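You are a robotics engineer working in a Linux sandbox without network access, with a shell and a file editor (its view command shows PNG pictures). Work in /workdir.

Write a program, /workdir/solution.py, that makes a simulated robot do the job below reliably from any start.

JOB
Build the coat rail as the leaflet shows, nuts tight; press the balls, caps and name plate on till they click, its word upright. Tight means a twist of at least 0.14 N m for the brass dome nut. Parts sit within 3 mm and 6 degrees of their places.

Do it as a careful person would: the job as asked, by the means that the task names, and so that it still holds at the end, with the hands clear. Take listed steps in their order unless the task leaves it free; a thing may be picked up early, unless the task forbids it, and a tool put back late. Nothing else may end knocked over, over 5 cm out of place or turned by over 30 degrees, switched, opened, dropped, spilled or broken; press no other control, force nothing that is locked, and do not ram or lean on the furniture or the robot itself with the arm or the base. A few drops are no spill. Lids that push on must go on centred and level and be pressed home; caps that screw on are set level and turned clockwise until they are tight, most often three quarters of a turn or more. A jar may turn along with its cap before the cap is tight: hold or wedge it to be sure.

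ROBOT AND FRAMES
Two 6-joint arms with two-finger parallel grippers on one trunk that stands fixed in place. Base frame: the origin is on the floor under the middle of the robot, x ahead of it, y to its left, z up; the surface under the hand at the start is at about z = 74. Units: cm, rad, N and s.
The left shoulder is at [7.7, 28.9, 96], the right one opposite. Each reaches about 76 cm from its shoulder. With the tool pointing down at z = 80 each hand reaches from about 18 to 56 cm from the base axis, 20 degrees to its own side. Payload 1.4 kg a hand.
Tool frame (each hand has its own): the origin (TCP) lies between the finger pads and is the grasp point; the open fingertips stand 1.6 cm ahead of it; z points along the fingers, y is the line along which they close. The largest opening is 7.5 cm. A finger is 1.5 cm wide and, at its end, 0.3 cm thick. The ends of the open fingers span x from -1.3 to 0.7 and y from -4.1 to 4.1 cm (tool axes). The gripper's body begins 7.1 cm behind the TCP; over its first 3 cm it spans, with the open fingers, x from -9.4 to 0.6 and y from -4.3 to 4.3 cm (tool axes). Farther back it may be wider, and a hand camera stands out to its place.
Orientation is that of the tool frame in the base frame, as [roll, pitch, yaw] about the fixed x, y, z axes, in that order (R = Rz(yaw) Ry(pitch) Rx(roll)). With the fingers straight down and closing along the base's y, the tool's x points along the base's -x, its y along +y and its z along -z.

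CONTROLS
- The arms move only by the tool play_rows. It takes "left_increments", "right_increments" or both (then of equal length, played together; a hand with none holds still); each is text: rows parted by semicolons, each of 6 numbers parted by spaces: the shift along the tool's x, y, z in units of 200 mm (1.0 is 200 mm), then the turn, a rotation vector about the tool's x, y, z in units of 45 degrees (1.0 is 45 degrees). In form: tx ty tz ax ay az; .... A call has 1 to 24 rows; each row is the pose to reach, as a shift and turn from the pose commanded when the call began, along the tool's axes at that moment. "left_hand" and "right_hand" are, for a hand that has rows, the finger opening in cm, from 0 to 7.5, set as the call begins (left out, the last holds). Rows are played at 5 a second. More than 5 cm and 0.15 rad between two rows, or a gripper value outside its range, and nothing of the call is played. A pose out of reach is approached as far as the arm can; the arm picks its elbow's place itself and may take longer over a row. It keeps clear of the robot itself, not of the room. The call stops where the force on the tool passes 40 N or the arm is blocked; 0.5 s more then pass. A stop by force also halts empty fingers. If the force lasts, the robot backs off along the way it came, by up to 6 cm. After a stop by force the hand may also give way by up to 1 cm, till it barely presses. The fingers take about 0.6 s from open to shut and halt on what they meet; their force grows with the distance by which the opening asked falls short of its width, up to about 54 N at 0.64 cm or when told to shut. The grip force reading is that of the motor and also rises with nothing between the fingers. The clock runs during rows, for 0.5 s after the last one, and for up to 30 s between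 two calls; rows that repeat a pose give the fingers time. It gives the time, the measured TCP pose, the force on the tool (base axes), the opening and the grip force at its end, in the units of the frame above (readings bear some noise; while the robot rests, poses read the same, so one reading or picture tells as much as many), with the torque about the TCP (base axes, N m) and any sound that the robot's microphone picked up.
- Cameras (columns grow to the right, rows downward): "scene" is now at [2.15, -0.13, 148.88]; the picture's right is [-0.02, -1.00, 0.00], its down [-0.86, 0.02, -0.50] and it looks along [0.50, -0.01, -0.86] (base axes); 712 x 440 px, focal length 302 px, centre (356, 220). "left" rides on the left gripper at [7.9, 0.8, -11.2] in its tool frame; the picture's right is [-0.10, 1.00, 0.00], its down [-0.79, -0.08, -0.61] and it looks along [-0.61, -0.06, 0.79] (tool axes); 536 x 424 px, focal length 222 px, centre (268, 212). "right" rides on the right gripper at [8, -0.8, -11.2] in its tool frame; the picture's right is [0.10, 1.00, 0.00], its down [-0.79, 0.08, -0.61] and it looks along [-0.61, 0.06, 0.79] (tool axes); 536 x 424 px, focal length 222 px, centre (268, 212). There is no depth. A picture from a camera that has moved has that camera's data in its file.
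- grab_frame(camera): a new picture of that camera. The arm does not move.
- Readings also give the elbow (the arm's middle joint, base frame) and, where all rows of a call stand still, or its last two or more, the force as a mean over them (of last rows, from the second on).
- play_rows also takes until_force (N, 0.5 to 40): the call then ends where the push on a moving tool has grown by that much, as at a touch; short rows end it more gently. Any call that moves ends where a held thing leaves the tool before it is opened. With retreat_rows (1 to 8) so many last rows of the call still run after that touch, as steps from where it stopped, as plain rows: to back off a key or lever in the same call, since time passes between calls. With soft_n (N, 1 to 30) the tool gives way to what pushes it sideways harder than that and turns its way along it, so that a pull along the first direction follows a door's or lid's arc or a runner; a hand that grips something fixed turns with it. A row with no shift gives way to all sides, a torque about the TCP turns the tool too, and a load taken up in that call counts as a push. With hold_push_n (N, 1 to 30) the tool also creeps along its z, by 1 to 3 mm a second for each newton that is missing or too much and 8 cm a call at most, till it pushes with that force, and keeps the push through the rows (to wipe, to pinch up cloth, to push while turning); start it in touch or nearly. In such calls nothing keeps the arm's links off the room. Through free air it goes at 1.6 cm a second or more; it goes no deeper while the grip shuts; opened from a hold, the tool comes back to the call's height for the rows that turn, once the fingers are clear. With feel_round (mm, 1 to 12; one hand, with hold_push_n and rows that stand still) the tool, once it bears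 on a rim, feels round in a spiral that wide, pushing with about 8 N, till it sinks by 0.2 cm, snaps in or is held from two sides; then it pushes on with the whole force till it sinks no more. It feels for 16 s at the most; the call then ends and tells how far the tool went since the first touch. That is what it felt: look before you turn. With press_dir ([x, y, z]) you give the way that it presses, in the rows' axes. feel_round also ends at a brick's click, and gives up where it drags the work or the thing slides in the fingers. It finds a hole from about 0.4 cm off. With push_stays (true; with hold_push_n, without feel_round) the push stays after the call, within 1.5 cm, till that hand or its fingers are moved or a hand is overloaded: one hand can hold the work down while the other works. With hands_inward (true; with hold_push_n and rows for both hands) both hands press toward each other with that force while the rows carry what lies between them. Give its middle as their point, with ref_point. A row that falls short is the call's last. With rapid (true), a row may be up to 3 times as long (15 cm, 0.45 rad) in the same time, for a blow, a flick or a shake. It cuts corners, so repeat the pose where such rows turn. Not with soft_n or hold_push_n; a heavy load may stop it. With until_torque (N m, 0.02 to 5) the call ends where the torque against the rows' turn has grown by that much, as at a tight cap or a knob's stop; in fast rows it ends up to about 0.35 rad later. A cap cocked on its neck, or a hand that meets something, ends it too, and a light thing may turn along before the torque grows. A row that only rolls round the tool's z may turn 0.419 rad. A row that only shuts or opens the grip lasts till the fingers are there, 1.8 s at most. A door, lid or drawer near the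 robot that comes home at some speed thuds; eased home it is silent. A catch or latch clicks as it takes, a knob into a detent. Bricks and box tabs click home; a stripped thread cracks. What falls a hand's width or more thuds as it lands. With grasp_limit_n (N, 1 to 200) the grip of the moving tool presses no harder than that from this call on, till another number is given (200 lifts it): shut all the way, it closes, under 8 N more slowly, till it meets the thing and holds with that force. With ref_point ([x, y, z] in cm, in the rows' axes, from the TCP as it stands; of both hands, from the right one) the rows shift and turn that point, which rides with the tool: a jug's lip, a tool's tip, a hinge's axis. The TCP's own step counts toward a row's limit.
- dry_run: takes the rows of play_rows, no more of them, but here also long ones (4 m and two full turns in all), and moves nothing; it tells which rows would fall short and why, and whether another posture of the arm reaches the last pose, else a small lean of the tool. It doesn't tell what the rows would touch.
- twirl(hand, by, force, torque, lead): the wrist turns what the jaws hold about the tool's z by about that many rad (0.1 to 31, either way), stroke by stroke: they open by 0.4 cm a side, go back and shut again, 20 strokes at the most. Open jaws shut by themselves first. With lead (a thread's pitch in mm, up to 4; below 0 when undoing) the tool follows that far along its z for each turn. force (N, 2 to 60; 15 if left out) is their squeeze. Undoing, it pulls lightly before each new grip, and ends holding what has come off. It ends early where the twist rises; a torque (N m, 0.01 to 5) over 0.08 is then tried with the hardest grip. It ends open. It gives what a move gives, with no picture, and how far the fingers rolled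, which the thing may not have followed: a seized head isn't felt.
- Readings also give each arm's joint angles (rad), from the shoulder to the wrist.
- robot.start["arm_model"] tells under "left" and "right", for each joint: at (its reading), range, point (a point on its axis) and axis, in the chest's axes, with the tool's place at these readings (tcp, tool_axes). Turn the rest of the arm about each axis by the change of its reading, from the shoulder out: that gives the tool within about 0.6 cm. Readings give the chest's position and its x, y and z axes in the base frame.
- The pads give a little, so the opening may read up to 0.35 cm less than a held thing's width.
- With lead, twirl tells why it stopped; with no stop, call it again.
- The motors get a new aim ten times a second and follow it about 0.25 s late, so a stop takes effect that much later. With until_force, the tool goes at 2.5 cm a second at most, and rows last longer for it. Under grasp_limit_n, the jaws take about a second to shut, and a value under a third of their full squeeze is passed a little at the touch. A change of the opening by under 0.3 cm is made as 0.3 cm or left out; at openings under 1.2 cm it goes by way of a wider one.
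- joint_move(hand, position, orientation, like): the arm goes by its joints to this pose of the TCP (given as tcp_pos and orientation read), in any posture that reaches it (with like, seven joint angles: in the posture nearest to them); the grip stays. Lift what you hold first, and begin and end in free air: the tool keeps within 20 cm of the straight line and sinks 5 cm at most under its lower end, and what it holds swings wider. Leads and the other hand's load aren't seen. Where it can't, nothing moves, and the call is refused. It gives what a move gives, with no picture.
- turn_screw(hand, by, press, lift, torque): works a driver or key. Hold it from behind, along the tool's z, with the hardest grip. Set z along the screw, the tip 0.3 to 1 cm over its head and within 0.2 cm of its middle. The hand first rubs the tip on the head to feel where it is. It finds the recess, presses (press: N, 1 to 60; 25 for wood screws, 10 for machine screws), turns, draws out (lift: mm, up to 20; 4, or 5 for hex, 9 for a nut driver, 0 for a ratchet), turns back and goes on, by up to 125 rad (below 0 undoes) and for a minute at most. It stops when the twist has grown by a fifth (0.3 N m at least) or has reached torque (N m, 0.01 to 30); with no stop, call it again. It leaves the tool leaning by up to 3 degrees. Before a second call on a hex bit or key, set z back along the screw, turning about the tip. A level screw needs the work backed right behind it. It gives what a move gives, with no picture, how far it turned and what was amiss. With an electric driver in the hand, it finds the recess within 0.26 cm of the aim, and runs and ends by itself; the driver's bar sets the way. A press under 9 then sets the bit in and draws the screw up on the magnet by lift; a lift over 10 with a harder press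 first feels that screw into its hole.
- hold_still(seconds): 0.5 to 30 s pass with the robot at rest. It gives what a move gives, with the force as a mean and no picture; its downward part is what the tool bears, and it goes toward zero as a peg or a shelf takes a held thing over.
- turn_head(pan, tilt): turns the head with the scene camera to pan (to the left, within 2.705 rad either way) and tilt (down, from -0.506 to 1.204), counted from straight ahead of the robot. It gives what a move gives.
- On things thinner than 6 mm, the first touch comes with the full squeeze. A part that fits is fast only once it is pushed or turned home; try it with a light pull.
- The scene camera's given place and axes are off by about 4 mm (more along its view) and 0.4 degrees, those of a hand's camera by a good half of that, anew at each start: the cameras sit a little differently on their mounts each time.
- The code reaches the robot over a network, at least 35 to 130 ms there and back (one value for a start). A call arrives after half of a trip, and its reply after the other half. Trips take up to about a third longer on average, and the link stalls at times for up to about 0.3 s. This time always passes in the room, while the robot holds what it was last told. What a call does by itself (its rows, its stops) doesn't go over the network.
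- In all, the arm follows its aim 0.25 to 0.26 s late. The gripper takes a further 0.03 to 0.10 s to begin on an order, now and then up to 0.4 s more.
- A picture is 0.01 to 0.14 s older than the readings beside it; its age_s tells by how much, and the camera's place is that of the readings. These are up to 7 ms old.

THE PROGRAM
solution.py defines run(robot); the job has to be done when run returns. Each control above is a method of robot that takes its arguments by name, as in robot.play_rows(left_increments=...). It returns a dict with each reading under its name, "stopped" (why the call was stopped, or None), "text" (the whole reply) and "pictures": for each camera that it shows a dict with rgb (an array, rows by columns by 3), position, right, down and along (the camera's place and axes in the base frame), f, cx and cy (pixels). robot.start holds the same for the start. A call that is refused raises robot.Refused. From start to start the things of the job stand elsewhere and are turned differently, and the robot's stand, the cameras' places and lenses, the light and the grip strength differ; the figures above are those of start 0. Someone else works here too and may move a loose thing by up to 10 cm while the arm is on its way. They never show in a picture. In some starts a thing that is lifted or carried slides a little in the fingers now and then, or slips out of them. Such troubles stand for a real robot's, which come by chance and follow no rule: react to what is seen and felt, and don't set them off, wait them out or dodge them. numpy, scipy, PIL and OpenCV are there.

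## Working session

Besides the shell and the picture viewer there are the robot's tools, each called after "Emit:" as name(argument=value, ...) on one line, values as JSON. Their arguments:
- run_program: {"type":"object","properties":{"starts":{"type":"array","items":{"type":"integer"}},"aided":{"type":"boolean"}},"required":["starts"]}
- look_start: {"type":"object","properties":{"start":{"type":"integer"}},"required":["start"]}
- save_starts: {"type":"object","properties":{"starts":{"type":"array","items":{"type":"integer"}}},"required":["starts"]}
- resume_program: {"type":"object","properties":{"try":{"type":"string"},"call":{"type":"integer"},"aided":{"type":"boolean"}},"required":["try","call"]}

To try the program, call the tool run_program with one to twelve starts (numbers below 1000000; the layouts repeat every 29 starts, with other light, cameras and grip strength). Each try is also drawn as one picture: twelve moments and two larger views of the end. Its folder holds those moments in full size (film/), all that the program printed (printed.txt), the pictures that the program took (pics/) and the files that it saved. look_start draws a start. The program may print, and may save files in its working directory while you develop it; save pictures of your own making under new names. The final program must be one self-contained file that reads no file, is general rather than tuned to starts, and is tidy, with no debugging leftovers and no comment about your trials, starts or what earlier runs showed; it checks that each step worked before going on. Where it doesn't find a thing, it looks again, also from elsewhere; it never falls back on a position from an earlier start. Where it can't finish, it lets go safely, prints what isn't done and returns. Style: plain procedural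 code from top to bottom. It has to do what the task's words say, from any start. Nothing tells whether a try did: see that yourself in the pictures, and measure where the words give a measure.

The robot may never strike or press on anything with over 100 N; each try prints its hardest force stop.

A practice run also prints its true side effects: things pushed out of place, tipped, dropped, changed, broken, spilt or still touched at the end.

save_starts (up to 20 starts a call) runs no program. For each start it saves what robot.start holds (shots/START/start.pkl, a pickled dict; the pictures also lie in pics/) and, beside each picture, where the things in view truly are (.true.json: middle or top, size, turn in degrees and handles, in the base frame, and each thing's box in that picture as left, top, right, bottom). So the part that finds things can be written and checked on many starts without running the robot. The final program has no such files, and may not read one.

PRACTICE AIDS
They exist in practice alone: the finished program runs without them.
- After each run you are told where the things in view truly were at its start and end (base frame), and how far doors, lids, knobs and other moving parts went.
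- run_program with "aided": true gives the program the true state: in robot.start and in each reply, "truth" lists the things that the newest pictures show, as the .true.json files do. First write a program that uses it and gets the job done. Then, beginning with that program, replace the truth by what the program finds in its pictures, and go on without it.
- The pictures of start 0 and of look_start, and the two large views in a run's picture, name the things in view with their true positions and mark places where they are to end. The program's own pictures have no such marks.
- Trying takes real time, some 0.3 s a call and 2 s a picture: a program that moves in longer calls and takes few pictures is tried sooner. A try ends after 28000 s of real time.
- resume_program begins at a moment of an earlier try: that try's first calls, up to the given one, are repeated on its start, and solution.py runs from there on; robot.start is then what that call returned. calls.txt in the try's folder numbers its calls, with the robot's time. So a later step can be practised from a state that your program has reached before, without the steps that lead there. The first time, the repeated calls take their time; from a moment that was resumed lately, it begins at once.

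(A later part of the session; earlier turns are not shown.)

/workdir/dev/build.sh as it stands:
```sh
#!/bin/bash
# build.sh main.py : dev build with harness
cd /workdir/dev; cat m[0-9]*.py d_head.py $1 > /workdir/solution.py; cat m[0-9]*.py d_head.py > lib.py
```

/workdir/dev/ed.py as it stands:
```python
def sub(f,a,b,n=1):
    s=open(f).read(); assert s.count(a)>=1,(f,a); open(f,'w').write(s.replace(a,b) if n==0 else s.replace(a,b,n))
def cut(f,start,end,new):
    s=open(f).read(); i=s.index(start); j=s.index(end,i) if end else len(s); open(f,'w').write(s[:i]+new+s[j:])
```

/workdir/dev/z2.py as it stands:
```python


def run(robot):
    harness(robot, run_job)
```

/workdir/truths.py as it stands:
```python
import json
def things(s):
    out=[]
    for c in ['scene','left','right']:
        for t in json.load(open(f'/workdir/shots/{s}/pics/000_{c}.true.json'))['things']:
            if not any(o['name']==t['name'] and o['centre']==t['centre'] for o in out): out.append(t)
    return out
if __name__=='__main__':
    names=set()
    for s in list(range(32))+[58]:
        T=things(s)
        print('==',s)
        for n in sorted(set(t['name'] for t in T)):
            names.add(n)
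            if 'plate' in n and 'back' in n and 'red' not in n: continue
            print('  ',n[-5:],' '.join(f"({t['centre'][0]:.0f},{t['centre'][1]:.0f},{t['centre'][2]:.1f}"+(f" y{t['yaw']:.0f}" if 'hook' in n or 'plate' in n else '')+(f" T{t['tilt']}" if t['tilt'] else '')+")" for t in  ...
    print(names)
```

```bash
cd /workdir/dev; export OMP_NUM_THREADS=1 OPENBLAS_NUM_THREADS=1; ./build.sh z2.py; python strip.py; wc -l final.py; cat e12.py; cat strip.py
```

```text
unused globals []
undefined set() lines 2422 longest 125
2422 final.py
from ed import *
cut('m1_base.py','def folded','def true_pose','''def fold_limits(q, errors):
    """The squared offset along an arm, in its lengths, and the least fold of the elbow that still adds to its reach.

    A fold is the squared sine of half the elbow's bend."""
    x, y, _ = offset(errors)
    along = np.abs(x * np.cos(q[..., 0]) + y * np.sin(q[..., 0])) / 51.6
    return along ** 2, np.maximum(1.41 * along, 0.012)


def folded(q, errors, undo=False):
    """Joint angles with the elbow bent by what the offset takes from the reach, the more so the straighter it is."""
    lack, least = fold_limits(q, errors)
    bend = q[..., 2] - STRAIGHT
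    fold = np.sin(bend / 2) ** 2
    if undo:
        root = np.sqrt(np.maximum((fold + lack) ** 2 - 4 * lack, 0))
        fold = np.maximum((fold + lack + root) / 2 * (bend > 0), least)
    else:
        fold = fold + lack / np.maximum(fold, least) - lack
    return q + (2 * np.arcsin(np.sqrt(np.minimum(fold, 1))) - bend)[..., None] * [0, -0.49, 1, -0.51, 0, 0]


''')
sub('m1_base.py','''def motors_for(hand, t):
''','''def motors_for(hand, t):
    """Motor angles for true tool poses; where those are too far, the arm reaches toward them as far as it can."""
''')
cut('m1_base.py','def joint_room','def read_pose','''def joint_room(hand, q):
    """The least distance of the joints from their ends; below 0 is out of reach."""
    straightest = STRAIGHT + 2 * np.arcsin(np.sqrt(fold_limits(q, W.errors[hand])[1]))
    return np.minimum(np.minimum(q - LOWEST, HIGHEST - q).min(-1), q[..., 2] - straightest - 1e-3)


''')
sub('m7_space.py','joint_room(motors_for(hand, t))','joint_room(hand, motors_for(hand, t))')
sub('m7_space.py','''    return q[np.argmax(joint_room(q) > 0)] if (joint_room(q) > 0).any() else motors_for(hand, t)
''','''    q = q[joint_room(hand, q) > 0]
    return q[0] if len(q) else motors_for(hand, t)
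''')
sub('m91_handle.py','joint_room(motors_for(hand, path))','joint_room(hand, motors_for(hand, path))')
sub('m2_vision.py','''        view.arms = [[arm_base(hand), W.reply[hand + "_elbow"], *apply(tool(hand), [-HAND - WRIST * UP, -HAND / 3])]
                     for hand in SIDE]
''','''        view.arms = [[arm_base(hand), W.reply[hand + "_elbow"], *apply(tool(hand), HAND_CORNERS)] for hand in SIDE]
''')
sub('m2_vision.py','''

def head_pose''','''# The wrist, the hand's camera, the gripper's body and the fingers, in the tool frame.
HAND_CORNERS = [-HAND - WRIST * UP, [6, 0, -12], [-6, 0, -10], [0, 0, -4]]


def head_pose''')
sub('m5_fit.py','paint(view, links, np.eye(4))','paint(view, links, np.eye(4), 4)')
sub('m6_scene.py','''            found = find_all(view, kind, colour, taken)[:missing] if missing else []
            parts += found
''','''            found = find_all(view, kind, colour, taken) if missing else []
            # Something else may outdo a true part, so good ones beyond the count are kept too.
            found = found[:missing] + [part for part in found[missing:] if count == 4 and part.score > 0.55]
            parts += found
''')
sub('m93_run.py','for attempt in range(8):','for attempt in range(14 if W.reply["clock"] < 7000 else 4):')
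import glob,re,ast,sys
src=''.join(open(f).read() for f in sorted(glob.glob('/workdir/dev/m[0-9]*.py')))
src=re.sub(r'def status\(what, seat\):\n(?:    .*\n)+\n\n','',src)
src=re.sub(r'(?m)^ *(note\(|status\(|checkpoint\(|truth\(|D\.).*\n','',src)
src=src.replace('def run_job(robot)','def run(robot)')
for a,b in [("    before = force(hand)\n    play(hand, line(aimed(hand), shifted(target, 0.4","    play(hand, line(aimed(hand), shifted(target, 0.4"),
            ("except Trouble as trouble:\n        W.parts = without","except Trouble:\n        W.parts = without"),
            ("except W.mishaps as trouble:\n            recover()","except W.mishaps:\n            recover()"),
            ("seen, quality = as_seen(look_at_held(), models, frame)\n        seat = seen @ local","seat = as_seen(look_at_held(), models, frame)[0] @ local"),
            ("tip, quality = fit(views, end, frame, [0.06, 0.06, 0.06, 1e-4, 1e-4, 1e-4], (3, 2.5), slack=5e-4)","tip = fit(views, end, frame, [0.06, 0.06, 0.06, 1e-4, 1e-4, 1e-4], (3, 2.5), slack=5e-4)[0]"),
            ("t, quality = fit(near, landmarks(0, 30), W.rail, [0.5, 0.5, 0.15, 1e-3, 1e-3, 0.02], (10, 6, 4, 2.5), slack=5e-4)\n            W.rail = t\n","W.rail = fit(near, landmarks(0, 30), W.rail, [0.5, 0.5, 0.15, 1e-3, 1e-3, 0.02], (10, 6, 4, 2.5), slack=5e-4)[0]\n"),
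            ("tools, cost, drop = put_effort(hand, places, grips, obstacles())","tools, cost, _ = put_effort(hand, places, grips, obstacles())"),
            ]:
    assert a in src,a
    src=src.replace(a,b)
open('/workdir/dev/final.py','w').write(src)
tree=ast.parse(src)
names=[n.id for n in ast.walk(tree) if isinstance(n,ast.Name) and isinstance(n.ctx,ast.Load)]
for f in ast.walk(tree):
    if isinstance(f,ast.FunctionDef):
        st={n.id for n in ast.walk(f) if isinstance(n,ast.Name) and isinstance(n.ctx,ast.Store)}|{a.arg for a in f.args.args}|{h.name for h in ast.walk(f) if isinstance(h,ast.ExceptHandler) and h.name}
        ld={n.id for n in ast.walk(f) if isinstance(n,ast.Name) and isinstance(n.ctx,ast.Load)}
        if st-ld-{'_'}: print('unused in',f.name,st-ld-{'_'})
        if f.name not in names and f.name!='run': print('unused function',f.name)
top=set()
for n in tree.body:
    if isinstance(n,ast.Assign): top|={m.id for t in n.targets for m in ast.walk(t) if isinstance(m,ast.Name)}
    if isinstance(n,(ast.Import,ast.ImportFrom)): top|={a.asname or a.name for a in n.names}
print('unused globals',[t for t in top if t not in names])
import builtins
defined={n.id for n in ast.walk(tree) if isinstance(n,ast.Name) and isinstance(n.ctx,ast.Store)}|{f.name for f in ast.walk(tree) if isinstance(f,(ast.FunctionDef,ast.ClassDef))}|top|{a.arg for a in ast.walk(tree) if isinstance(a,ast.arg)}|{h.name for h in ast.walk(tree) if isinstance(h,ast.ExceptHandler)}|set(dir(builtins))
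print('undefined',set(names)-defined,'lines',src.count('\n'),'longest',max(map(len,src.split('\n'))))
```

```bash
cd /workdir/dev; cat t97.py; cat dv.py | head -80; grep -n "arms" final.py
```

```text
from t87 import *
ims=[]
for d in sorted(sum([glob.glob('/workdir/runs/%s_start*'%r) for r in sys.argv[1].split(',')],[])):
    run=os.path.basename(d); greys(run); v=load_views(run,[0])[0]; v.pose=head_pose(v,W.head_error); prepare(v); txt=run[-3:]
    taken=np.zeros(v.free.shape,np.uint8)
    for p in W.parts:
        if material(p) in ('yellow','name'): taken|=paint(v,SHAPES[p.kind],p.pose,1)
    for kind in ('hook','ball','nut','cap'):
        F=find_all(v,kind,None,taken); n=COUNTS[kind]
        txt+=' | %s %s'%(kind[0],' '.join('%d'%(100*p.score) for p in F[:n][-2:]))+' /'+' '.join('%d(%d,%d)'%(100*p.score,*middle_of(p)[:2]) for p in F[n:n+2])
    print(txt,flush=True)
    if run[-3:] in ('500','524','201','560'):
        im=v.rgb.copy(); im[v.free==0,0]=200; ims.append(im)
if ims: save('a',ims,2)
from lib import *
def rect(v,T,ax,ay,rx,ry,sc=30,gam=.6,off=(0,0,0),grid=1):
    """picture redrawn on a plane of frame T; ax -> columns, ay -> rows (vectors in T)"""
    a,b=np.meshgrid(np.arange(rx[0],rx[1],1/sc),np.arange(ry[0],ry[1],1/sc))
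    P=apply(T,(a[...,None]*np.array(ax,float)+b[...,None]*np.array(ay,float)+off).reshape(-1,3)).reshape(a.shape+(3,))
    im=(255*(sample(v.rgb,project(v,P),cv2.INTER_CUBIC)/255.)**gam).astype('u1').copy()
    o=im.copy()
    if grid:
      for x in np.arange(np.ceil(rx[0]),rx[1],grid):
        c=int(round((x-rx[0])*sc)); cv2.line(o,(c,0),(c,im.shape[0]),(255,0,0) if x==0 else (0,255,255),1)
        cv2.putText(im,'%g'%x,(c+1,10),0,.33,(255,0,0),1)
      for y in np.arange(np.ceil(ry[0]),ry[1],grid):
        c=int(round((y-ry[0])*sc)); cv2.line(o,(0,c),(im.shape[1],c),(255,0,0) if y==0 else (0,255,255),1)
        cv2.putText(im,'%g'%y,(1,c-1),0,.33,(255,0,0),1)
    return cv2.addWeighted(im,.75,o,.25,0)
def save(name,ims,cols):
    H=max(i.shape[0] for i in ims); Wd=max(i.shape[1] for i in ims); rows=(len(ims)+cols-1)//cols
    M=np.zeros((rows*H,cols*Wd,3),'u1')
    for k,i in enumerate(ims): M[k//cols*H:k//cols*H+i.shape[0],k%cols*Wd:k%cols*Wd+i.shape[1]]=i if i.ndim==3 else i[...,None]
    cv2.imwrite('/workdir/v/%s.png'%name,M[:,:,::-1])
def sview(pic):
    v=SimpleNamespace(camera='scene',rgb=pic['rgb'],f=pic['f'],centre=np.array([pic['cx'],pic['cy']])-.5)
    v.given=v.pose=pose(pic['position'],Rotation.from_matrix(np.c_[pic['right'],pic['down'],pic['along']]).as_matrix()); return v
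from importlib.machinery import SourceFileLoader
things=SourceFileLoader('t','/workdir/truths.py').load_module().things
def old_views(run):
    out=[]
    for e in pickle.load(open('/workdir/runs/%s/log.pkl'%run,'rb')):
        v=sview(e['pic']); v.camera=e['cam']; v.tag=e.get('tag')
        if v.camera!='scene':
            W.reply=e['read']; v.q=motors(v.camera); v.gap=gap(v.camera); v.tool=true_pose(v.camera,v.q); v.pose=v.tool@mount(v.camera)
        out.append(v)
    return out
def crop(v,c,half=2.2,n=200,gam=.8,grid=0):
    d=unit(np.array(c)-v.pose[:3,3]); r=unit(np.cross(d,UP)); dn=np.cross(d,r)
    return rect(v,pose(c,np.c_[r,dn,d]),[1,0,0],[0,1,0],(-half,half),(-half,half),sc=n/2/half,gam=gam,grid=grid)
COL=dict(plate=(255,255,255),hook=(255,0,255),nut=(255,0,0),ball=(0,0,255),cap=(0,255,0),name=(255,128,0))
def draw(v,parts,sc=3,box=None,fix=True):
    im=cv2.resize(v.rgb,None,fx=sc,fy=sc,interpolation=cv2.INTER_CUBIC); allp=[]
    L=[(SHAPES[p.kind],p.pose,COL[p.kind],'%.2f'%getattr(p,'score',0)) for p in parts]
    if fix: L+=[([slab(*JIG,-2.4,-1.8)],W.rail,(0,255,255),''),([slab(*RACK,-.6,0)],W.rack,(0,255,255),''),([slab(*BOARD,-.9,0)],W.board,(0,255,255),''),([SHEET],W.leaflet,(0,255,255),'')]
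    for sh,t,c,txt in L:
        px=contour(v,sh,t,1)[1]
        for p in px: cv2.circle(im,tuple(np.round((p+.5)*sc-.5).astype(int)),0,c,1)
        if len(px):
            cv2.putText(im,txt,tuple((px.max(0)*sc).astype(int)),0,.35,c,1); allp.append(px)
    allp=np.concatenate(allp); lo=np.maximum(allp.min(0)-12,0)*sc; hi=(allp.max(0)+12)*sc
    return im[int(lo[1]):int(hi[1]),int(lo[0]):int(hi[0])]
def load21(s):
    run='021_start%s'%s; load_state(run,999); V=load_views(run)
    for v in V:
        if v.camera=='scene': v.pose=head_pose(v,W.head_error)
        else: v.tool=true_pose(v.camera,v.q); v.pose=v.tool@mount(v.camera)
    return V
def views_between(run,a,b):
    calls=[int(l.split()[0]) for l in open('/workdir/runs/%s/calls.txt'%run) if 'grab_frame' in l]
    n=len(pickle.load(open('/workdir/runs/%s/views.pkl'%run,'rb'))); calls=calls[len(calls)-n:]
    V=load_views(run,[i for i,c in enumerate(calls) if a<c<=b])
    for v,c in zip(V,[c for c in calls if a<c<=b]): v.call=c
    return V
def over_img(v,models,t,sc=2,box=(0,20,536,300)):
    im=cv2.resize((255*(v.rgb/255.)**.75).astype('u1'),None,fx=sc,fy=sc,interpolation=cv2.INTER_CUBIC)
    for m,sh in models:
        for p in contour(v,sh,t,1.5)[1]: cv2.circle(im,tuple(np.round((p+.5)*sc-.5).astype(int)),0,(0,255,255),1)
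    return im[int(box[1]*sc):int(box[3]*sc),int(box[0]*sc):int(box[2]*sc)]
def ex_views(o):
    V=load_views(o['run'],o['ids']); load_state(o['run'])
    cks=sorted(int(f[:-4]) for f in os.listdir('/workdir/runs/%s/ck'%o['run'])); load_state(o['run'],max([c for c in cks if c<=o['call']] or cks[:1]))
    return [prepare(v) for v in V]
def ex_part(o):
    kind='plate' if o['mat'] in PLATES else o['mat']
    return SimpleNamespace(kind=kind,colour=o['mat'] if kind=='plate' else None,pose=pose(o['prior']-MIDDLE[kind]))
3:The arms' readings are off by millimetres and degrees, so the program first
4:calibrates both arms from their own cameras.  Every part is then found with
415:# The platform that the arms stand on, the robot's column and the arms' bases, in the base frame.
440:        view.arms = [[arm_base(hand), W.reply[hand + "_elbow"], *apply(tool(hand), HAND_CORNERS)] for hand in SIDE]
556:    """The cameras' poses for the unknowns x: both arms' errors, then six for each picture."""
582:    """Finds the errors of the arms and the head from pictures of the table.
752:        links = [np.r_[cube + a, cube + b] for joints in view.arms for a, b in zip(joints, joints[1:])]
1261:    """Finds the errors of the arms and the head, and with them the true places of the fixtures."""
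1281:    raise Trouble("the arms could not be calibrated")
```

```bash
cd /workdir/dev; sed -n 1,620p final.py
```

```text
"""Builds the coat rail: back plates, hooks, nuts, balls, caps and name plate.

The arms' readings are off by millimetres and degrees, so the program first
calibrates both arms from their own cameras.  Every part is then found with
the head camera, measured with a hand camera just before it is taken, turned
upright on the table where need be, fitted by feel and checked by sight.
Lengths are in cm, angles in rad, forces in N.
"""
from contextlib import suppress
from types import SimpleNamespace

import cv2
import numpy as np
from scipy import ndimage, sparse
from scipy.spatial.transform import Rotation

cv2.setNumThreads(1)

# Everything that the program knows about the robot and the table.
W = SimpleNamespace()

TABLE = 74.0
UP = np.array([0.0, 0.0, 1.0])
SIDE = {"left": 1, "right": -1}


class Trouble(Exception):
    """A step did not work."""


# ---------------------------------------------------------------- geometry

def rot(axis, angle):
    """Rotation matrices about a coordinate axis."""
    angle = np.asarray(angle, float)
    i, j = (axis + 1) % 3, (axis + 2) % 3
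    m = np.zeros(angle.shape + (3, 3))
    m[..., axis, axis] = 1
    m[..., i, i] = m[..., j, j] = np.cos(angle)
    m[..., j, i] = np.sin(angle)
    m[..., i, j] = -m[..., j, i]
    return m


def turn(vector):
    return Rotation.from_rotvec(vector).as_matrix()


def turn_of(matrix):
    return Rotation.from_matrix(matrix).as_rotvec()


def pose(position=(0, 0, 0), axes=np.eye(3)):
    """4 x 4 poses from positions and axes (either may be a stack)."""
    position, axes = np.asarray(position, float), np.asarray(axes, float)
    t = np.zeros(np.broadcast_shapes(position.shape[:-1], axes.shape[:-2]) + (4, 4))
    t[..., :3, :3], t[..., :3, 3], t[..., 3, 3] = axes, position, 1
    return t


def inverse(t):
    axes = np.swapaxes(t[..., :3, :3], -1, -2)
    return pose(-(axes @ t[..., :3, 3:])[..., 0], axes)


def apply(t, points):
    """Points of a pose's own frame, in the outer frame."""
    points = np.asarray(points, float)
    if points.ndim == 1:
        return t[..., :3, :3] @ points + t[..., :3, 3]
    return points @ np.swapaxes(t[..., :3, :3], -1, -2) + t[..., None, :3, 3]


def shifted(t, by):
    """A pose moved along the base axes."""
    return pose(t[..., :3, 3] + by, t[..., :3, :3])


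def unit(v):
    return v / (np.linalg.norm(v, axis=-1, keepdims=True) + 1e-12)


def wrap(angle):
    return (angle + np.pi) % (2 * np.pi) - np.pi


def yaw_of(t):
    return np.arctan2(t[..., 1, 0], t[..., 0, 0])


def pointing(yaw, pitch=0.0, lean=0.0):
    """Tool axes: fingers down, facing yaw, pitched that way and leant sideways."""
    return rot(2, yaw) @ rot(1, -np.asarray(pitch)) @ rot(0, lean) @ np.diag([-1.0, 1, -1])


# -------------------------------------------------------------- kinematics
# Joints: azimuth, shoulder, elbow, wrist pitch, wrist lean, wrist roll.

UPPER_ARM, FOREARM, WRIST, HAND = 26.4, np.array([-6, 0, 24.5]), 7.4, np.array([4.4, 0, 16.63])
STRAIGHT = np.arctan2(-FOREARM[0], FOREARM[2])
LOWEST = np.array([-2.4, -0.7, 0.52, -1.5, -1.2, -2.0])
HIGHEST = np.array([2.4, 1.9, 2.5, 1.5, 1.2, 2.0])
STIFFNESS = np.array([330, 380, 250, 15, 12.5, 10])
# Where a hand's camera sits in the tool frame, before calibration.
MOUNT = {"left": pose([7.95, 0.78, -11.21], turn([-0.4965, -0.548, 1.6012])),
         "right": pose([7.95, -0.78, -11.21], turn([-0.533, -0.4838, 1.415]))}


def arm_base(hand):
    return np.array([6.0, 30.0 * SIDE[hand], 96.0])


def outness(points):
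    """How far points lie from the axis of the nearer arm."""
    return np.hypot(points[..., 0] - 6, np.abs(points[..., 1]) - 30)


def forward(hand, q):
    axes = rot(2, q[..., 0])
    p = arm_base(hand) + axes @ [2.0, 0, 0]
    for joint, link in ((1, UPPER_ARM * UP), (2, FOREARM), (3, WRIST * UP)):
        axes = axes @ rot(1, q[..., joint])
        p = p + axes @ link
    axes = axes @ rot(0, q[..., 4]) @ rot(2, q[..., 5])
    return pose(p + axes @ HAND, axes)


def backward(hand, t):
    """Joint angles for tool poses; the arm is stretched out where they are out of reach."""
    w = apply(t, -HAND) - arm_base(hand)
    azimuth = np.arctan2(w[..., 1], w[..., 0])
    m = rot(2, -azimuth) @ t[..., :3, :3]
    pitch = np.arctan2(m[..., 0, 2], m[..., 2, 2]) % (2 * np.pi)
    x = np.hypot(w[..., 0], w[..., 1]) - 2 - WRIST * np.sin(pitch)
    z = w[..., 2] - WRIST * np.cos(pitch)
    fore = np.linalg.norm(FOREARM)
    cosine = (x * x + z * z - UPPER_ARM ** 2 - fore ** 2) / (2 * UPPER_ARM * fore)
    bend = np.arccos(np.clip(cosine, -1, 1))
    shoulder = np.arctan2(x, z) - np.arctan2(fore * np.sin(bend), UPPER_ARM + fore * np.cos(bend))
    elbow = bend + STRAIGHT
    return np.stack([azimuth, shoulder, elbow, pitch - shoulder - elbow,
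                     -np.arcsin(np.clip(m[..., 1, 2], -1, 1)),
                     np.arctan2(m[..., 1, 0], m[..., 1, 1])], -1)


def sag(q):
    """How far the links hang beyond their motors under their own weight."""
    upper, fore, wrist = np.moveaxis(np.cumsum(q[..., 1:4], -1), -1, 0)
    ahead = (rot(1, wrist) @ rot(0, q[..., 4]))[..., 2]
    load4 = 0.73 * np.sin(wrist) + 0.71 * ahead[..., 0]
    load3 = load4 + 4.57 * np.sin(fore) - 1.12 * np.cos(fore)
    load = np.stack([0 * upper, load3 + 7.75 * np.sin(upper), load3, load4,
                     -0.71 * ahead[..., 1] * np.cos(wrist), 0 * upper], -1)
    return np.radians(load * [0, 0.04, 0.045, 0.31, 0.57, 0]
                      + np.tanh(20 * load) * [0, 0.18, 0.08, 0.105, 0.055, 0])


def offset(errors):
    """How far an arm seems shifted as a whole.

    An arm's errors are 6 joint offsets, the shift and turn of its camera, and
    the shift and tilt of its base.  The readings make up for the shift that
    the joint offsets give the tool in a middling posture."""
    made_up = [[0, 8, 30.4, 24, 0, 0], [-36, 0, 0, 0, 16.6, -4.4], [0, 34, 20, -4.4, 0, 0]] @ errors[:6]
    return made_up + errors[12:15] + [0.15, 0, -0.13]


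def footing(hand, errors):
    tilt = rot(0, errors[15]) @ rot(1, errors[16] - 0.012)
    return pose(arm_base(hand) + offset(errors), tilt) @ pose(-arm_base(hand))


def fold_limits(q, errors):
    """The squared offset along an arm, in its lengths, and the least fold of the elbow that still adds to its reach.

    A fold is the squared sine of half the elbow's bend."""
    x, y, _ = offset(errors)
    along = np.abs(x * np.cos(q[..., 0]) + y * np.sin(q[..., 0])) / 51.6
    return along ** 2, np.maximum(1.41 * along, 0.012)


def folded(q, errors, undo=False):
    """Joint angles with the elbow bent by what the offset takes from the reach, the more so the straighter it is."""
    lack, least = fold_limits(q, errors)
    bend = q[..., 2] - STRAIGHT
    fold = np.sin(bend / 2) ** 2
    if undo:
        root = np.sqrt(np.maximum((fold + lack) ** 2 - 4 * lack, 0))
        fold = np.maximum((fold + lack + root) / 2 * (bend > 0), least)
    else:
        fold = fold + lack / np.maximum(fold, least) - lack
    return q + (2 * np.arcsin(np.sqrt(np.minimum(fold, 1))) - bend)[..., None] * [0, -0.49, 1, -0.51, 0, 0]


def true_pose(hand, q, errors=None):
    """The tool's true pose at these motor angles."""
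    errors = W.errors[hand] if errors is None else errors
    q = folded(q, errors) + errors[:6]
    return footing(hand, errors) @ forward(hand, q + sag(q))


def mount(hand, errors=None):
    errors = W.errors[hand] if errors is None else errors
    return shifted(MOUNT[hand] @ pose(axes=turn(errors[9:12])), errors[6:9])


def motors_for(hand, t):
    """Motor angles for true tool poses; where those are too far, the arm reaches toward them as far as it can."""
    errors = W.errors[hand]
    q = backward(hand, inverse(footing(hand, errors)) @ t)
    return folded(q - sag(q) - errors[:6], errors, undo=True)


def joint_room(hand, q):
    """The least distance of the joints from their ends; below 0 is out of reach."""
    straightest = STRAIGHT + 2 * np.arcsin(np.sqrt(fold_limits(q, W.errors[hand])[1]))
    return np.minimum(np.minimum(q - LOWEST, HIGHEST - q).min(-1), q[..., 2] - straightest - 1e-3)


def read_pose(hand):
    axes = Rotation.from_euler("xyz", W.reply[hand + "_orientation"]).as_matrix()
    return pose(W.reply[hand + "_tcp_pos"], axes)


def motors(hand):
    return backward(hand, read_pose(hand))


def tool(hand):
    return true_pose(hand, motors(hand))


def force(hand):
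    return np.array(W.reply[hand + "_contact_force"], float)


def gap(hand):
    return W.reply[hand + "_finger_gap"]


# ------------------------------------------------------------------ motion

def steps_between(poses):
    """Shift and turn from each pose of a path to the next."""
    shift = np.linalg.norm(np.diff(poses[:, :3, 3], axis=0), axis=1)
    return shift, Rotation.from_matrix((inverse(poses[:-1]) @ poses[1:])[:, :3, :3]).magnitude()


def line(start, end, step=1.0, swing=0.1):
    """Poses on the straight way from one to the other, without the first."""
    shift, spin = end[:3, 3] - start[:3, 3], turn_of(end[:3, :3] @ start[:3, :3].T)
    n = int(max(np.linalg.norm(shift) / step, np.linalg.norm(spin) / swing) + 0.999) or 1
    part = np.arange(1, n + 1)[:, None] / n
    return pose(start[:3, 3] + part * shift, turn(part * spin) @ start[:3, :3])


def play(hand, path, opening=None, free=True, **options):
    """Plays true tool poses as rows.  Returns whether all of them were played.

    W.aim holds the pose that the motors were last told.  After a move through
    free air it is drawn toward the reading, so that repeating a pose closes in
    on it."""
    rows = forward(hand, motors_for(hand, np.asarray(path)))
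    shift, spin = steps_between(np.concatenate([W.aim[hand][None], rows]))
    most = 0.44 if options.get("rapid") else 0.145
    if shift.max() > 4.8 or spin.max() > most:
        ends = zip([W.aim[hand]] + list(rows), rows)
        rows = np.concatenate([line(a, b, 4.8, most) for a, b in ends])
    if opening is not None:
        options[hand + "_hand"] = float(np.clip(opening, 0, 7.5))
    for first in range(0, len(rows), 24):
        batch = rows[first:first + 24]
        local = inverse(W.aim[hand]) @ batch
        numbers = np.c_[local[:, :3, 3] / 20, turn_of(local[:, :3, :3]) / (np.pi / 4)]
        options[hand + "_increments"] = ";".join(" ".join("%.5f" % x for x in row) for row in numbers)
        W.reply = W.robot.play_rows(**options)
        options.pop(hand + "_hand", None)
        W.snapped |= "snap" in W.reply["text"] or "click" in W.reply["text"]
        if W.reply["stopped"] or "out of reach" in W.reply["text"]:
            W.aim[hand] = read_pose(hand)
            return False
        W.aim[hand] = batch[-1]
    if free:
        reading = read_pose(hand)
        spin = turn_of(reading[:3, :3] @ W.aim[hand][:3, :3].T)
        W.aim[hand] = pose((W.aim[hand][:3, 3] + reading[:3, 3]) / 2, turn(spin / 2) @ W.aim[hand][:3, :3])
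    return True


def aimed(hand):
    """The true pose that the hand was last sent to."""
    return true_pose(hand, backward(hand, W.aim[hand]))


def settle(hand, target, within=0.06, point=(0, 0, 0), tries=6):
    """Repeats a pose in free air till a point of the tool rests that near its place."""
    for _ in range(tries):
        if np.linalg.norm((apply(tool(hand), point) - apply(target, point)) * [1, 1, 0.6]) < within:
            break
        play(hand, [target])


def pushing(hand, t, push):
    """The pose to send a hand to, for its soft joints to hold the tool at t and to push with this force."""
    q = motors_for(hand, t)
    levers = (true_pose(hand, q + 0.01 * np.eye(6)) - true_pose(hand, q))[:, :3, 3]
    return true_pose(hand, q + levers @ push / STIFFNESS)


def parking(hand):
    """A pose that leaves the head's view free.  A wall stands close on the right."""
    yaw, out = (1.6, 32) if hand == "left" else (-0.45, 22)
    return pose(arm_base(hand) + rot(2, yaw) @ [out, 0, 2], pointing(yaw, 0.1))


def begin(robot):
    W.robot, W.reply = robot, robot.start
    # A step can fail by a check, by a refused call, or for want of anything to choose from.
    W.mishaps = (Trouble, robot.Refused, ValueError, IndexError, cv2.error)
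    W.errors = {hand: np.zeros(17) for hand in SIDE}
    W.aim = {hand: read_pose(hand) for hand in SIDE}
    W.head_error = np.zeros(6)
    # The table's usual colour in each camera.
    W.greys = {}
    W.parts, W.fitted, W.held, W.working = [], [], None, None
    # Whether the part of the present step has gone on, whether it snapped, and where it was last lost.
    W.fast, W.snapped, W.lost = False, False, None
    # What was taken for a part from afar, but was none.
    W.mirages = []
    # After a mishap, choices are varied at random by this whim.
    W.rng, W.whim = np.random.default_rng(0), 0.0


# ------------------------------------------------------------------ shapes
# A shape is a list of convex pieces, each given by its corners.

def lathe(profile, at=(0, 0, 0), n=20):
    """A round piece from its (radius, height) profile."""
    around = np.linspace(0, 2 * np.pi, n, endpoint=False)
    return np.array([(r * np.cos(a), r * np.sin(a), z) for r, z in profile for a in around]) + at


def slab(half_x, half_y, low, high, radius=0.0, at=(0, 0, 0)):
    """A box whose upright edges are rounded."""
    corner = lathe([(radius, low), (radius, high)], n=16 if radius else 1)
    return np.concatenate([corner + [sx * (half_x - radius), sy * (half_y - radius), 0]
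                           for sx in (1, -1) for sy in (1, -1)]) + at


def tube(spine, radius):
    """Pieces of a round rod that bends in the xz plane."""
    spine = np.asarray(spine, float)
    along = np.gradient(spine, axis=0)
    rings = [lathe([(radius, 0)], n=12) @ rot(1, np.arctan2(d[0], d[2])).T + p for p, d in zip(spine, along)]
    return [np.r_[a, b] for a, b in zip(rings, rings[1:])]


# A finger, level by level from its tip: z, least x, its thickness there, and that at its other edge.
FINGER = np.array([[1.6, -0.9, 0.2, 0.2], [1.2, -1.3, 0.27, 0.27], [0, -2.2, 0.5, 0.5], [-1.2, -3.2, 0.8, 0.9],
                   [-2.6, -4.5, 1.15, 1.5], [-3.8, -6.0, 1.5, 2.2], [-4.8, -8.0, 1.8, 2.8], [-5.5, -9.4, 2.0, 3.2],
                   [-7.0, -9.4, 2.0, 3.2]])
FINGER_EDGE = 0.7


def finger_shape(opening):
    levels = [np.array([(x, opening / 2 + y, z) for x in (least, FINGER_EDGE) for y in (0, thick)])
              for z, least, _, thick in FINGER]
    return [np.r_[a, b] * [1, side, 1] for a, b in zip(levels, levels[1:]) for side in (1, -1)]


# Every part's frame has its origin on the underside, and in the finished rail
# the rail's axes: x away from the robot, y along the rail, z up.
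HOOK_TIP = np.array([-4.28, 0, 6.0])
HOOK_SPINE = [(-4.05, 0, 0.58), (-4.85, 0, 0.58), (-5.46, 0, 0.85), (-6.04, 0, 1.6), (-6.23, 0, 2.5),
              (-6.0, 0, 3.4), (-5.38, 0, 4.1), (-4.58, 0, 4.8), (-4.28, 0, 5.45)]
HOOK_PIN = lathe([(0.25, 0), (0.25, 0.75)], HOOK_TIP)
# The round parts' profiles, and the radii of the hole and of the flat ring on their undersides.
ROUND = {"nut": [(1, 0), (1.05, 0.1), (1.05, 1.05), (0.95, 1.31), (0.63, 1.6), (0.3, 1.7)],
         "ball": [(0.7, 0), (0.98, 0.25), (1.1, 0.6), (1.1, 1.36), (0.96, 1.73), (0.55, 2.02)],
         "cap": [(1.03, 0), (1.03, 0.92), (0.8, 1.18)]}
UNDERSIDES = {"nut": (0.29, 0.5, 0.8), "ball": (0.29, 0.5, 0.55), "cap": (0.62, 0.76, 0.88)}
SHAPES = {
    "plate": [slab(3.88, 1.69, 0, 0.4, 0.7)],
    "hook": [slab(3.24, 0.9, 0, 0.43, 0.55, (-1.75, 0, 0)), *tube(HOOK_SPINE, 0.46),
             lathe([(0.46, -0.6), (0.6, -0.15), (0.6, 0)], HOOK_TIP)],
    "name": [slab(1.3, 2.77, 0, 1.0)],
    **{kind: [lathe(profile)] for kind, profile in ROUND.items()}}
MIDDLE = {kind: (np.concatenate(shape).min(0) + np.concatenate(shape).max(0)) / 2 for kind, shape in SHAPES.items()}
# The ways in which a part lies still, the upright one first.
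RESTS = {"plate": [np.eye(3)],
         "hook": [np.eye(3), rot(0, 1.65), rot(0, -1.65)],
         "name": [np.eye(3), rot(1, np.pi), rot(1, np.pi / 2), rot(1, -np.pi / 2)],
         **{kind: [np.eye(3), rot(1, np.pi / 2), rot(1, -np.pi / 2), rot(1, np.pi)] for kind in ROUND}}

# The frames of the fixtures lie in the middle of their tops.
RAIL_TOP, STATIONS, SCREWS = 76.6, (14.5, 6.5, -6.5, -14.5), (19.22, -19.22)
STUD_X, PIN_X, SCREW_X = 1.71, -0.69, -0.09
STUD = lathe([(0.29, 0), (0.29, 1.38), (0.21, 1.48)])
PIN = lathe([(0.21, 0), (0.21, 0.88), (0.13, 0.98)])
SCREW = lathe([(0.52, 0), (0.52, 0.41)])
CLIP = slab(0.55, 1.94, 0, 0.3)
STEEL = ([STUD + [STUD_X, y, 0] for y in STATIONS] + [PIN + [PIN_X, y, 0] for y in STATIONS]
         + [SCREW + [SCREW_X, y, 0] for y in SCREWS] + [CLIP + [SCREW_X, 0, 0]])
# Half sizes of the table top, the rail's jig, the plates' rack and the caps' peg board.
TOP, JIG, RACK, BOARD = (41.5, 80.0), (6.7, 23.0), (4.0, 14.7), (10.65, 8.05)
FIXTURES = {
    "table": [slab(*TOP, -9, 0), slab(90, 5, -9, 90, at=(0, -85.5, 0))],
    "rail": [slab(5, 21.15, -3, 0), slab(*JIG, -3, -2), slab(4, 22.8, -3, -0.6),
             *(slab(6.7, 3.5, -3, -0.6, at=(0, y, 0)) for y in (16.9, -16.9)), *STEEL],
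    "rack": [slab(*RACK, -1, 0), *(slab(0.38, 14.5, -1, 0.9, at=(x, 0, 0)) for x in (2.45, -2.45))],
    "board": [slab(*BOARD, -1, 0), *(slab(0.6, 0.6, -1, 1.0, at=(5.35 * x, 5.35 * y, 0))
                                     for x in (-1.5, -0.5, 0.5, 1.5) for y in (-1, 0, 1))]}
# The leaflet leans back from its lower edge.
SHEET = np.array([[0, 21, 0], [0, -21, 0], [14.85, -21, 25.7], [14.85, 21, 25.7]])
# The platform that the arms stand on, the robot's column and the arms' bases, in the base frame.
BODY = [slab(12.9, 43.9, 78.2, 86.8, at=(5, 0, 0)), slab(10, 10, 0, 150),
        *(slab(7, 7, 86, 103, at=(6, y, 0)) for y in (30, -30))]


# ---------------------------------------------------------------- pictures

GRIPPER_OUTLINE = np.array([[90, 424], [78, 285], [190, 166], [350, 166], [480, 295], [460, 424]])
# The wrist, the hand's camera, the gripper's body and the fingers, in the tool frame.
HAND_CORNERS = [-HAND - WRIST * UP, [6, 0, -12], [-6, 0, -10], [0, 0, -4]]


def head_pose(view, error):
    return pose(view.given[:3, 3] + error[:3], turn(error[3:]) @ view.given[:3, :3])


def grab(camera):
    """A new picture with its camera's true pose."""
    picture = W.robot.grab_frame(camera=camera)["pictures"][camera]
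    view = SimpleNamespace(camera=camera, rgb=picture["rgb"], f=picture["f"], swivel=0.0,
                           centre=np.array([picture["cx"], picture["cy"]]) - 0.5)
    if camera == "scene":
        axes = Rotation.from_matrix(np.c_[picture["right"], picture["down"], picture["along"]])
        view.given = pose(picture["position"], axes.as_matrix())
        view.pose = head_pose(view, W.head_error)
        view.arms = [[arm_base(hand), W.reply[hand + "_elbow"], *apply(tool(hand), HAND_CORNERS)] for hand in SIDE]
    else:
        view.q, view.gap = motors(camera), gap(camera)
        view.tool = true_pose(camera, view.q)
        view.pose = view.tool @ mount(camera)
    return view


def project(view, points):
    """Pixel places of points; those behind the camera land far outside."""
    local = (np.asarray(points, float) - view.pose[:3, 3]) @ view.pose[:3, :3]
    depth = local[..., 2:]
    return np.where(depth > 1, local[..., :2] / np.maximum(depth, 1) * view.f + view.centre, -999.0)


def rays(view, pixels):
    flat = (np.asarray(pixels, float) - view.centre) / view.f
    return unit(flat @ view.pose[:3, :2].T + view.pose[:3, 2])


def at_height(view, pixels, z):
    """Where the rays of these pixels meet a level plane."""
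    ray, origin = rays(view, pixels), view.pose[:3, 3]
    return origin + ray * ((z - origin[2]) / np.minimum(ray[..., 2], -1e-3))[..., None]


def sample(image, pixels, method=cv2.INTER_LINEAR):
    """The image's values at these pixel places, 0 outside it."""
    pixels = np.asarray(pixels, np.float32)
    if not pixels.size:
        return np.zeros(pixels.shape[:-1] + image.shape[2:], image.dtype)
    values = cv2.remap(image, pixels.reshape(-1, pixels.shape[-2], 2), None, method)
    return values.reshape(pixels.shape[:-1] + image.shape[2:])


def level_grid(frame, half_x, half_y, step):
    """Points of a frame's xy plane, with x along the rows and y along the columns."""
    x, y = np.meshgrid(np.arange(-half_x, half_x + step / 2, step),
                       np.arange(-half_y, half_y + step / 2, step), indexing="ij")
    return frame[:3, 3] + x[..., None] * frame[:3, 0] + y[..., None] * frame[:3, 1]


def unhidden(view):
    """Mask of the pixels that the hand's own gripper cannot cover."""
    mask = np.ones(view.rgb.shape[:2], np.uint8)
    if view.camera != "scene":
        cv2.fillPoly(mask, [GRIPPER_OUTLINE], 0)
    return mask


# ------------------------------------------------------------- calibration

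# How large an arm's errors may be.
ARM_SPREAD = [0.006] * 3 + [0.06] * 3 + [0.22] * 3 + [0.003] * 3 + [0.13] * 3 + [0.004, 0.005]
SHARED = 2 * len(ARM_SPREAD)


def table_features(view, sift):
    """Features of a picture, found where it is redrawn as if seen from above."""
    origin = view.pose[:3, 3]
    if view.camera == "scene":
        grid = level_grid(pose([W.rail[0, 3] - 4, W.rail[1, 3] - 10, TABLE + 1]), 22, 44, 0.1)
    else:
        ahead = unit(view.pose[:3, 2] * [1, 1, 0])
        grid = level_grid(pose(np.r_[origin[:2] + 8 * ahead[:2], TABLE + 1]), 26, 26, 0.1)
    pixels = project(view, grid)
    flat = sample(cv2.cvtColor(view.rgb, cv2.COLOR_RGB2GRAY), pixels, cv2.INTER_CUBIC)
    steep = np.linalg.norm((grid - origin)[..., :2], axis=-1) < 1.9 * (origin[2] - TABLE)
    mask = cv2.erode(sample(unhidden(view), pixels, cv2.INTER_NEAREST) * steep, np.ones((9, 9), np.uint8))
    found = {k.pt: k for k in sift.detect(flat, mask) if 2.2 < k.size < 20}
    found = sorted(found.values(), key=lambda k: -k.response)[:600]
    if len(found) < 10:
        return None
    for k in found:
        k.angle = 0
    found, marks = sift.compute(flat, found)
    places = grid[0, 0] + np.array([(k.pt[1], k.pt[0], 0) for k in found]) * 0.1
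    return SimpleNamespace(places=places, flat=(project(view, places) - view.centre) / view.f,
                           marks=np.sqrt(marks / (marks.sum(1, keepdims=True) + 1)))


def feature_tracks(features):
    """Groups of (picture, feature) that show one and the same spot."""
    parent = {}

    def root(key):
        while parent.setdefault(key, key) != key:
            key = parent[key]
        return key

    for i, a in enumerate(features):
        for j, b in enumerate(features[:i]):
            if a is None or b is None:
                continue
            likeness = a.marks @ b.marks.T
            for axis in (0, 1):
                likeness *= np.abs(a.places[:, None, axis] - b.places[:, axis]) < 5
            mine, theirs = np.arange(len(likeness)), likeness.argmax(1)
            best = likeness[mine, theirs]
            good = (likeness.argmax(0)[theirs] == mine) & (best > 0.9)
            likeness[mine, theirs] = 0
            good &= 1 - best < 0.6 * (1 - likeness.max(1))
            if good.sum() < 12:
                continue
            mine, theirs = mine[good], theirs[good]
            _, fits = cv2.findEssentialMat(a.flat[mine], b.flat[theirs], np.eye(3), cv2.USAC_FAST, 0.99, 0.004, 200)
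            if fits is not None and fits.sum() >= 10:
                for m, t in zip(mine[fits[:, 0] > 0], theirs[fits[:, 0] > 0]):
                    parent[root((i, m))] = root((j, t))
    groups = {}
    for key in list(parent):
        groups.setdefault(root(key), []).append(key)
    return [g for g in groups.values() if 3 <= len(g) == len({i for i, _ in g})]


def camera_poses(views, x):
    """The cameras' poses for the unknowns x: both arms' errors, then six for each picture."""
    own = x[SHARED:].reshape(-1, 6)
    poses = np.zeros((len(views), 4, 4))
    for hand, errors in zip(SIDE, x[:SHARED].reshape(2, -1)):
        mine = [i for i, v in enumerate(views) if v.camera == hand]
        q = np.array([views[i].q for i in mine]) + own[mine]
        poses[mine] = true_pose(hand, q, errors) @ mount(hand, errors)
    poses[0] = head_pose(views[0], own[0])
    return poses


def pose_slopes(views, x):
    """How every camera shifts and turns with each unknown."""
    poses, n = camera_poses(views, x), len(views)
    slopes = np.zeros((n, 6, len(x)))
    for j in range(SHARED + 6):
        which = np.full(n, j) if j < SHARED else np.arange(j, len(x), 6)
        nudged = x.copy()
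        nudged[which] += 1e-5
        moved = camera_poses(views, nudged)
        spin = turn_of(moved[:, :3, :3] @ np.swapaxes(poses[:, :3, :3], 1, 2))
        slopes[np.arange(n), :, which] = np.c_[moved[:, :3, 3] - poses[:, :3, 3], spin] / 1e-5
    return poses, slopes.reshape(6 * n, -1)


def adjust_bundle(views):
    """Finds the errors of the arms and the head from pictures of the table.

    The first picture is the head's.  Returns whether both hands' pictures agree well."""
    sift = cv2.SIFT_create(contrastThreshold=0.008, edgeThreshold=8)
    features = [table_features(view, sift) for view in views]
    tracks = feature_tracks(features)
    if len(tracks) < 60:
        return False
    shot = np.array([i for track in tracks for i, _ in track])
    spot = np.array([k for k, track in enumerate(tracks) for _ in track])
    seen = np.array([features[i].flat[m] for track in tracks for i, m in track])
    points = np.array([np.mean([features[i].places[m] for i, m in track], 0) for track in tracks])
    focal = np.array([v.f for v in views])[shot, None]
    n = 6 * len(views)
    play_in_gears = np.array([0.002, 0.0005, 0.0005, 0.0008, 0.0008, 0.0008])
    x = np.r_[W.errors["left"], W.errors["right"], W.head_error, np.zeros(n - 6)]
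    rows = np.repeat(np.arange(2 * len(shot)), 9)
    columns = np.repeat(np.c_[shot[:, None] * 6 + np.arange(6), n + spot[:, None] * 3 + np.arange(3)], 2, 0)
    for step in range(24):
        poses, slopes = pose_slopes(views, x)
        reach = points[spot] - poses[shot, :3, 3]
        local = np.einsum("nji,nj->ni", poses[shot, :3, :3], reach)
        flat = local[:, :2] / local[:, 2:]
        miss = (flat - seen) * focal
        size = np.linalg.norm(miss, axis=1)
        weight = (1 + (size / max(0.4, 20 * 0.6 ** step)) ** 2) ** -0.5 / 0.3
        by_point = np.concatenate([np.broadcast_to(np.eye(2), (len(shot), 2, 2)), -flat[..., None]], 2)
        by_point = (by_point * (focal / local[:, 2:])[..., None]) @ np.swapaxes(poses[shot, :3, :3], 1, 2)
        blocks = np.concatenate([-by_point, np.cross(by_point, reach[:, None]), by_point], 2)
        jacobian = sparse.csr_matrix(((blocks * weight[:, None, None]).ravel(), (rows, columns.ravel())))
        # Spots on bare surfaces are held to their known heights, the others only loosely.
        if step % 8 == 0:
            views[0].pose = poses[0]
            heights = bare_height(views[0], points)
        bare = np.isfinite(heights)
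        off = (points[:, 2:] - np.where(bare, heights, TABLE + 1)[:, None]) * UP
        hold = np.full(points.shape, 1e-2)
        hold[:, 2] = np.where(bare, 1 / (0.08 ** 2 + 2 * off[:, 2] ** 2), 0.05)
        normal = (jacobian.T @ jacobian + sparse.diags(np.r_[np.zeros(n), hold.ravel()])).tocsr()
```

```bash
cd /workdir/dev; cat d_head.py | head -90; cat t87.py | head -30; sed -n 740,770p final.py
```

```text
import pickle, time, os, sys, traceback
from scipy.optimize import least_squares, minimize
np.set_printoptions(precision=3, suppress=True, linewidth=200)
D = SimpleNamespace(calls=0, log=None, views=[], rows=[], t0=time.time())


def note(*a):
    if D.log is None:
        D.log = open("log.txt", "a") if "/runs/" in os.getcwd() else sys.stdout
    clock = W.reply["clock"] if hasattr(W, "reply") else 0
    print("[%d %.0f]" % (D.calls, clock), *[("%.3f" % x if isinstance(x, float) else x) for x in a], file=D.log, flush=True)


class _Proxy:
    def __init__(self, robot):
        self._r, self.start, self.Refused = robot, robot.start, robot.Refused

    def __getattr__(self, name):
        f = getattr(self._r, name)

        def call(**k):
            r = f(**k)
            D.calls += 1
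            ex = [l for l in r["text"].split("\n") if not l.startswith(("clock", "left_", "right_", "chest", "head pan", "left joints allow", "right joints allow", "taken", "hardest press", "stops so far"))]
            if ex and name != "grab_frame":
                note("   >>", name, {a: b for a, b in k.items() if "increments" not in a}, ex)
            if r.get("truth"):
                D.truth = r["truth"]
            return r
        return call


_grab = grab


def grab(camera):
    v = _grab(camera)
    v.n = len(D.views)
    v.tag = getattr(D, "tag", "")
    v.truth = getattr(D, "truth", None)
    D.views.append({k: x for k, x in vars(v).items() if k != "rgb"})
    v.errors = D.views[-1]["errors"] = dict(W.errors)
    return v


def desc(t):
    return 'yaw %.0f pitch %.0f' % (np.degrees(np.arctan2(-t[0, 1], t[1, 1])), np.degrees(np.arctan2(-t[2, 0], -t[2, 2])))


def truth(t, kind):
    c = apply(t, MIDDLE[kind])
    T = [a for a in getattr(D, "truth", None) or [] if dict(plate="back", name="name").get(kind, kind) in a["name"]]
    if T:
        a = min(T, key=lambda a: np.linalg.norm(a["centre"] - c))
        note("      truth", a["centre"], "err", (c - a["centre"]).round(2), "yaw", a["yaw"], "tilt", a["tilt"])


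def checkpoint(name):
    os.makedirs("ck", exist_ok=True)
    state = {k: x for k, x in vars(W).items() if k not in ("robot", "reply", "mishaps")}
    state["reply"] = {k: x for k, x in W.reply.items() if k != "pictures"}
    pickle.dump(state, open("ck/%d.pkl" % D.calls, "wb"))
    if name.startswith("done"):
        pickle.dump(D.views, open("views.pkl", "wb"))
    note("CHECKPOINT", name, "call", D.calls, "cpu %.0f real %.0f" % (time.process_time(), time.time() - D.t0))


def restore(robot, run, call):
    near = max(c for c in (int(f[:-4]) for f in os.listdir("/workdir/runs/%s/ck" % run)) if c <= call)
    W.rng, W.whim, W.mirages, W.snapped = np.random.default_rng(0), 0.0, [], False
    vars(W).update(pickle.load(open("/workdir/runs/%s/ck/%d.pkl" % (run, near), "rb")))
    W.robot, W.mishaps = robot, (Trouble, robot.Refused, ValueError, IndexError)
    if "left_tcp_pos" in robot.start:
        was, W.reply = W.reply, robot.start
        for hand in SIDE:
            if near != call or np.abs(np.subtract(was[hand + "_tcp_pos"], W.reply[hand + "_tcp_pos"])).max() > 0.4:
                W.aim[hand] = read_pose(hand)
    D.calls = call


def harness(robot, main):
    try:
        main(_Proxy(robot))
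    except Exception:
        note(traceback.format_exc())
        print("CRASH", traceback.format_exc()[-300:])
    finally:
        pickle.dump(D.views, open("views.pkl", "wb"))
from dv import *
import glob
def old(view):
    centre = [48, 10, TABLE] if view.camera == "scene" else view.pose[:3, 3] * [1, 1, 0] + [5, 0, TABLE]
    pixels = project(view, level_grid(pose(centre), 20, 45, 0.7))
    rgb=sample(view.rgb, pixels)[sample(unhidden(view), pixels, cv2.INTER_NEAREST) > 0].astype(float); top = rgb.max(1)
    k=(top - rgb.min(1) < 0.22 * top) & (top > 65) & (top < 175)
    return np.median(rgb[k], 0) if k.any() else np.full(3,np.nan)
def greys(run):
    load_state(run,min(int(f[:-4]) for f in os.listdir('/workdir/runs/%s/ck'%run)))
    V=load_views(run,range(31))
    W.greys={'scene':usual_colour(V[:1])}
    for h in SIDE: W.greys[h]=usual_colour([v for v in V if v.camera==h])
if __name__=='__main__':
  for d in sorted(glob.glob('/workdir/runs/043_start*'))+sorted(glob.glob('/workdir/runs/038_start*')):
    run=os.path.basename(d); greys(run); V=load_views(run,range(0,400,4)); txt=''
    for cam in ('scene','left','right'):
        vs=[v for v in V if v.camera==cam]
        n=np.array([table_colour(v) for v in vs]); o=np.array([old(v) for v in vs]); r=n/o; g=n/W.greys[cam]
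        txt+=' | %s %s n/o %.2f-%.2f rel %.2f-%.2f'%(cam[0],W.greys[cam].round().astype(int),np.nanmin(r[:,1]),np.nanmax(r[:,1]),g[:,1].min(),g[:,1].max())
    print(run[-3:]+txt,flush=True)
            cv2.fillConvexPoly(mask, cv2.convexHull(np.round(pixels).astype(np.int32)), 1)
    return cv2.dilate(mask, np.ones((2 * margin + 1,) * 2, np.uint8))


def prepare(view):
    """Adds the balanced colours, and the mask of what the robot leaves free."""
    view.colours = balanced(view)
    view.free = np.pad(np.ones(np.subtract(view.rgb.shape[:2], 6), np.uint8), 3)
    if view.camera != "scene":
        view.free &= 1 - paint(view, finger_shape(view.gap), view.tool, 3)
    else:
        cube = slab(4.5, 4.5, -4.5, 4.5, 4)
        links = [np.r_[cube + a, cube + b] for joints in view.arms for a, b in zip(joints, joints[1:])]
        view.free &= 1 - paint(view, links, np.eye(4), 4)
    return view


def edge_scores(view, material, pixels, normals, reach):
    """How much each offset along the normals looks like the material's border, from 0 to 1."""
    n = int(2 * reach)
    colours = sample(view.colours, pixels[:, None] + np.arange(-n - 6, n + 7)[:, None] / 2 * normals[:, None])
    tones = colours @ np.array([[0.3, 1.2, -1.5], [0.4, 0, 3], [0.3, -1.2, -1.5]], np.float32)
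    step = np.linalg.norm(tones[:, 8:-4] - tones[:, 4:-8], axis=-1)
    step = (step / (0.1 + cv2.dilate(step, np.ones((1, 9))))) ** 2
    like = cv2.blur(likeness(material, colours), (3, 1))
    inside, outside = like[:, 2:-10], like[:, 10:-2]
    return np.arange(-n, n + 1) / 2, step * np.clip(0.25 + 0.75 * inside - 0.5 * outside, 0, 1).astype(np.float32)


def fit(views, models, t, spread, reaches=(6, 3, 2.5), axes=np.eye(3), slack=0.002):
    """Moves a pose till its models' outlines lie on the pictures' edges.
```

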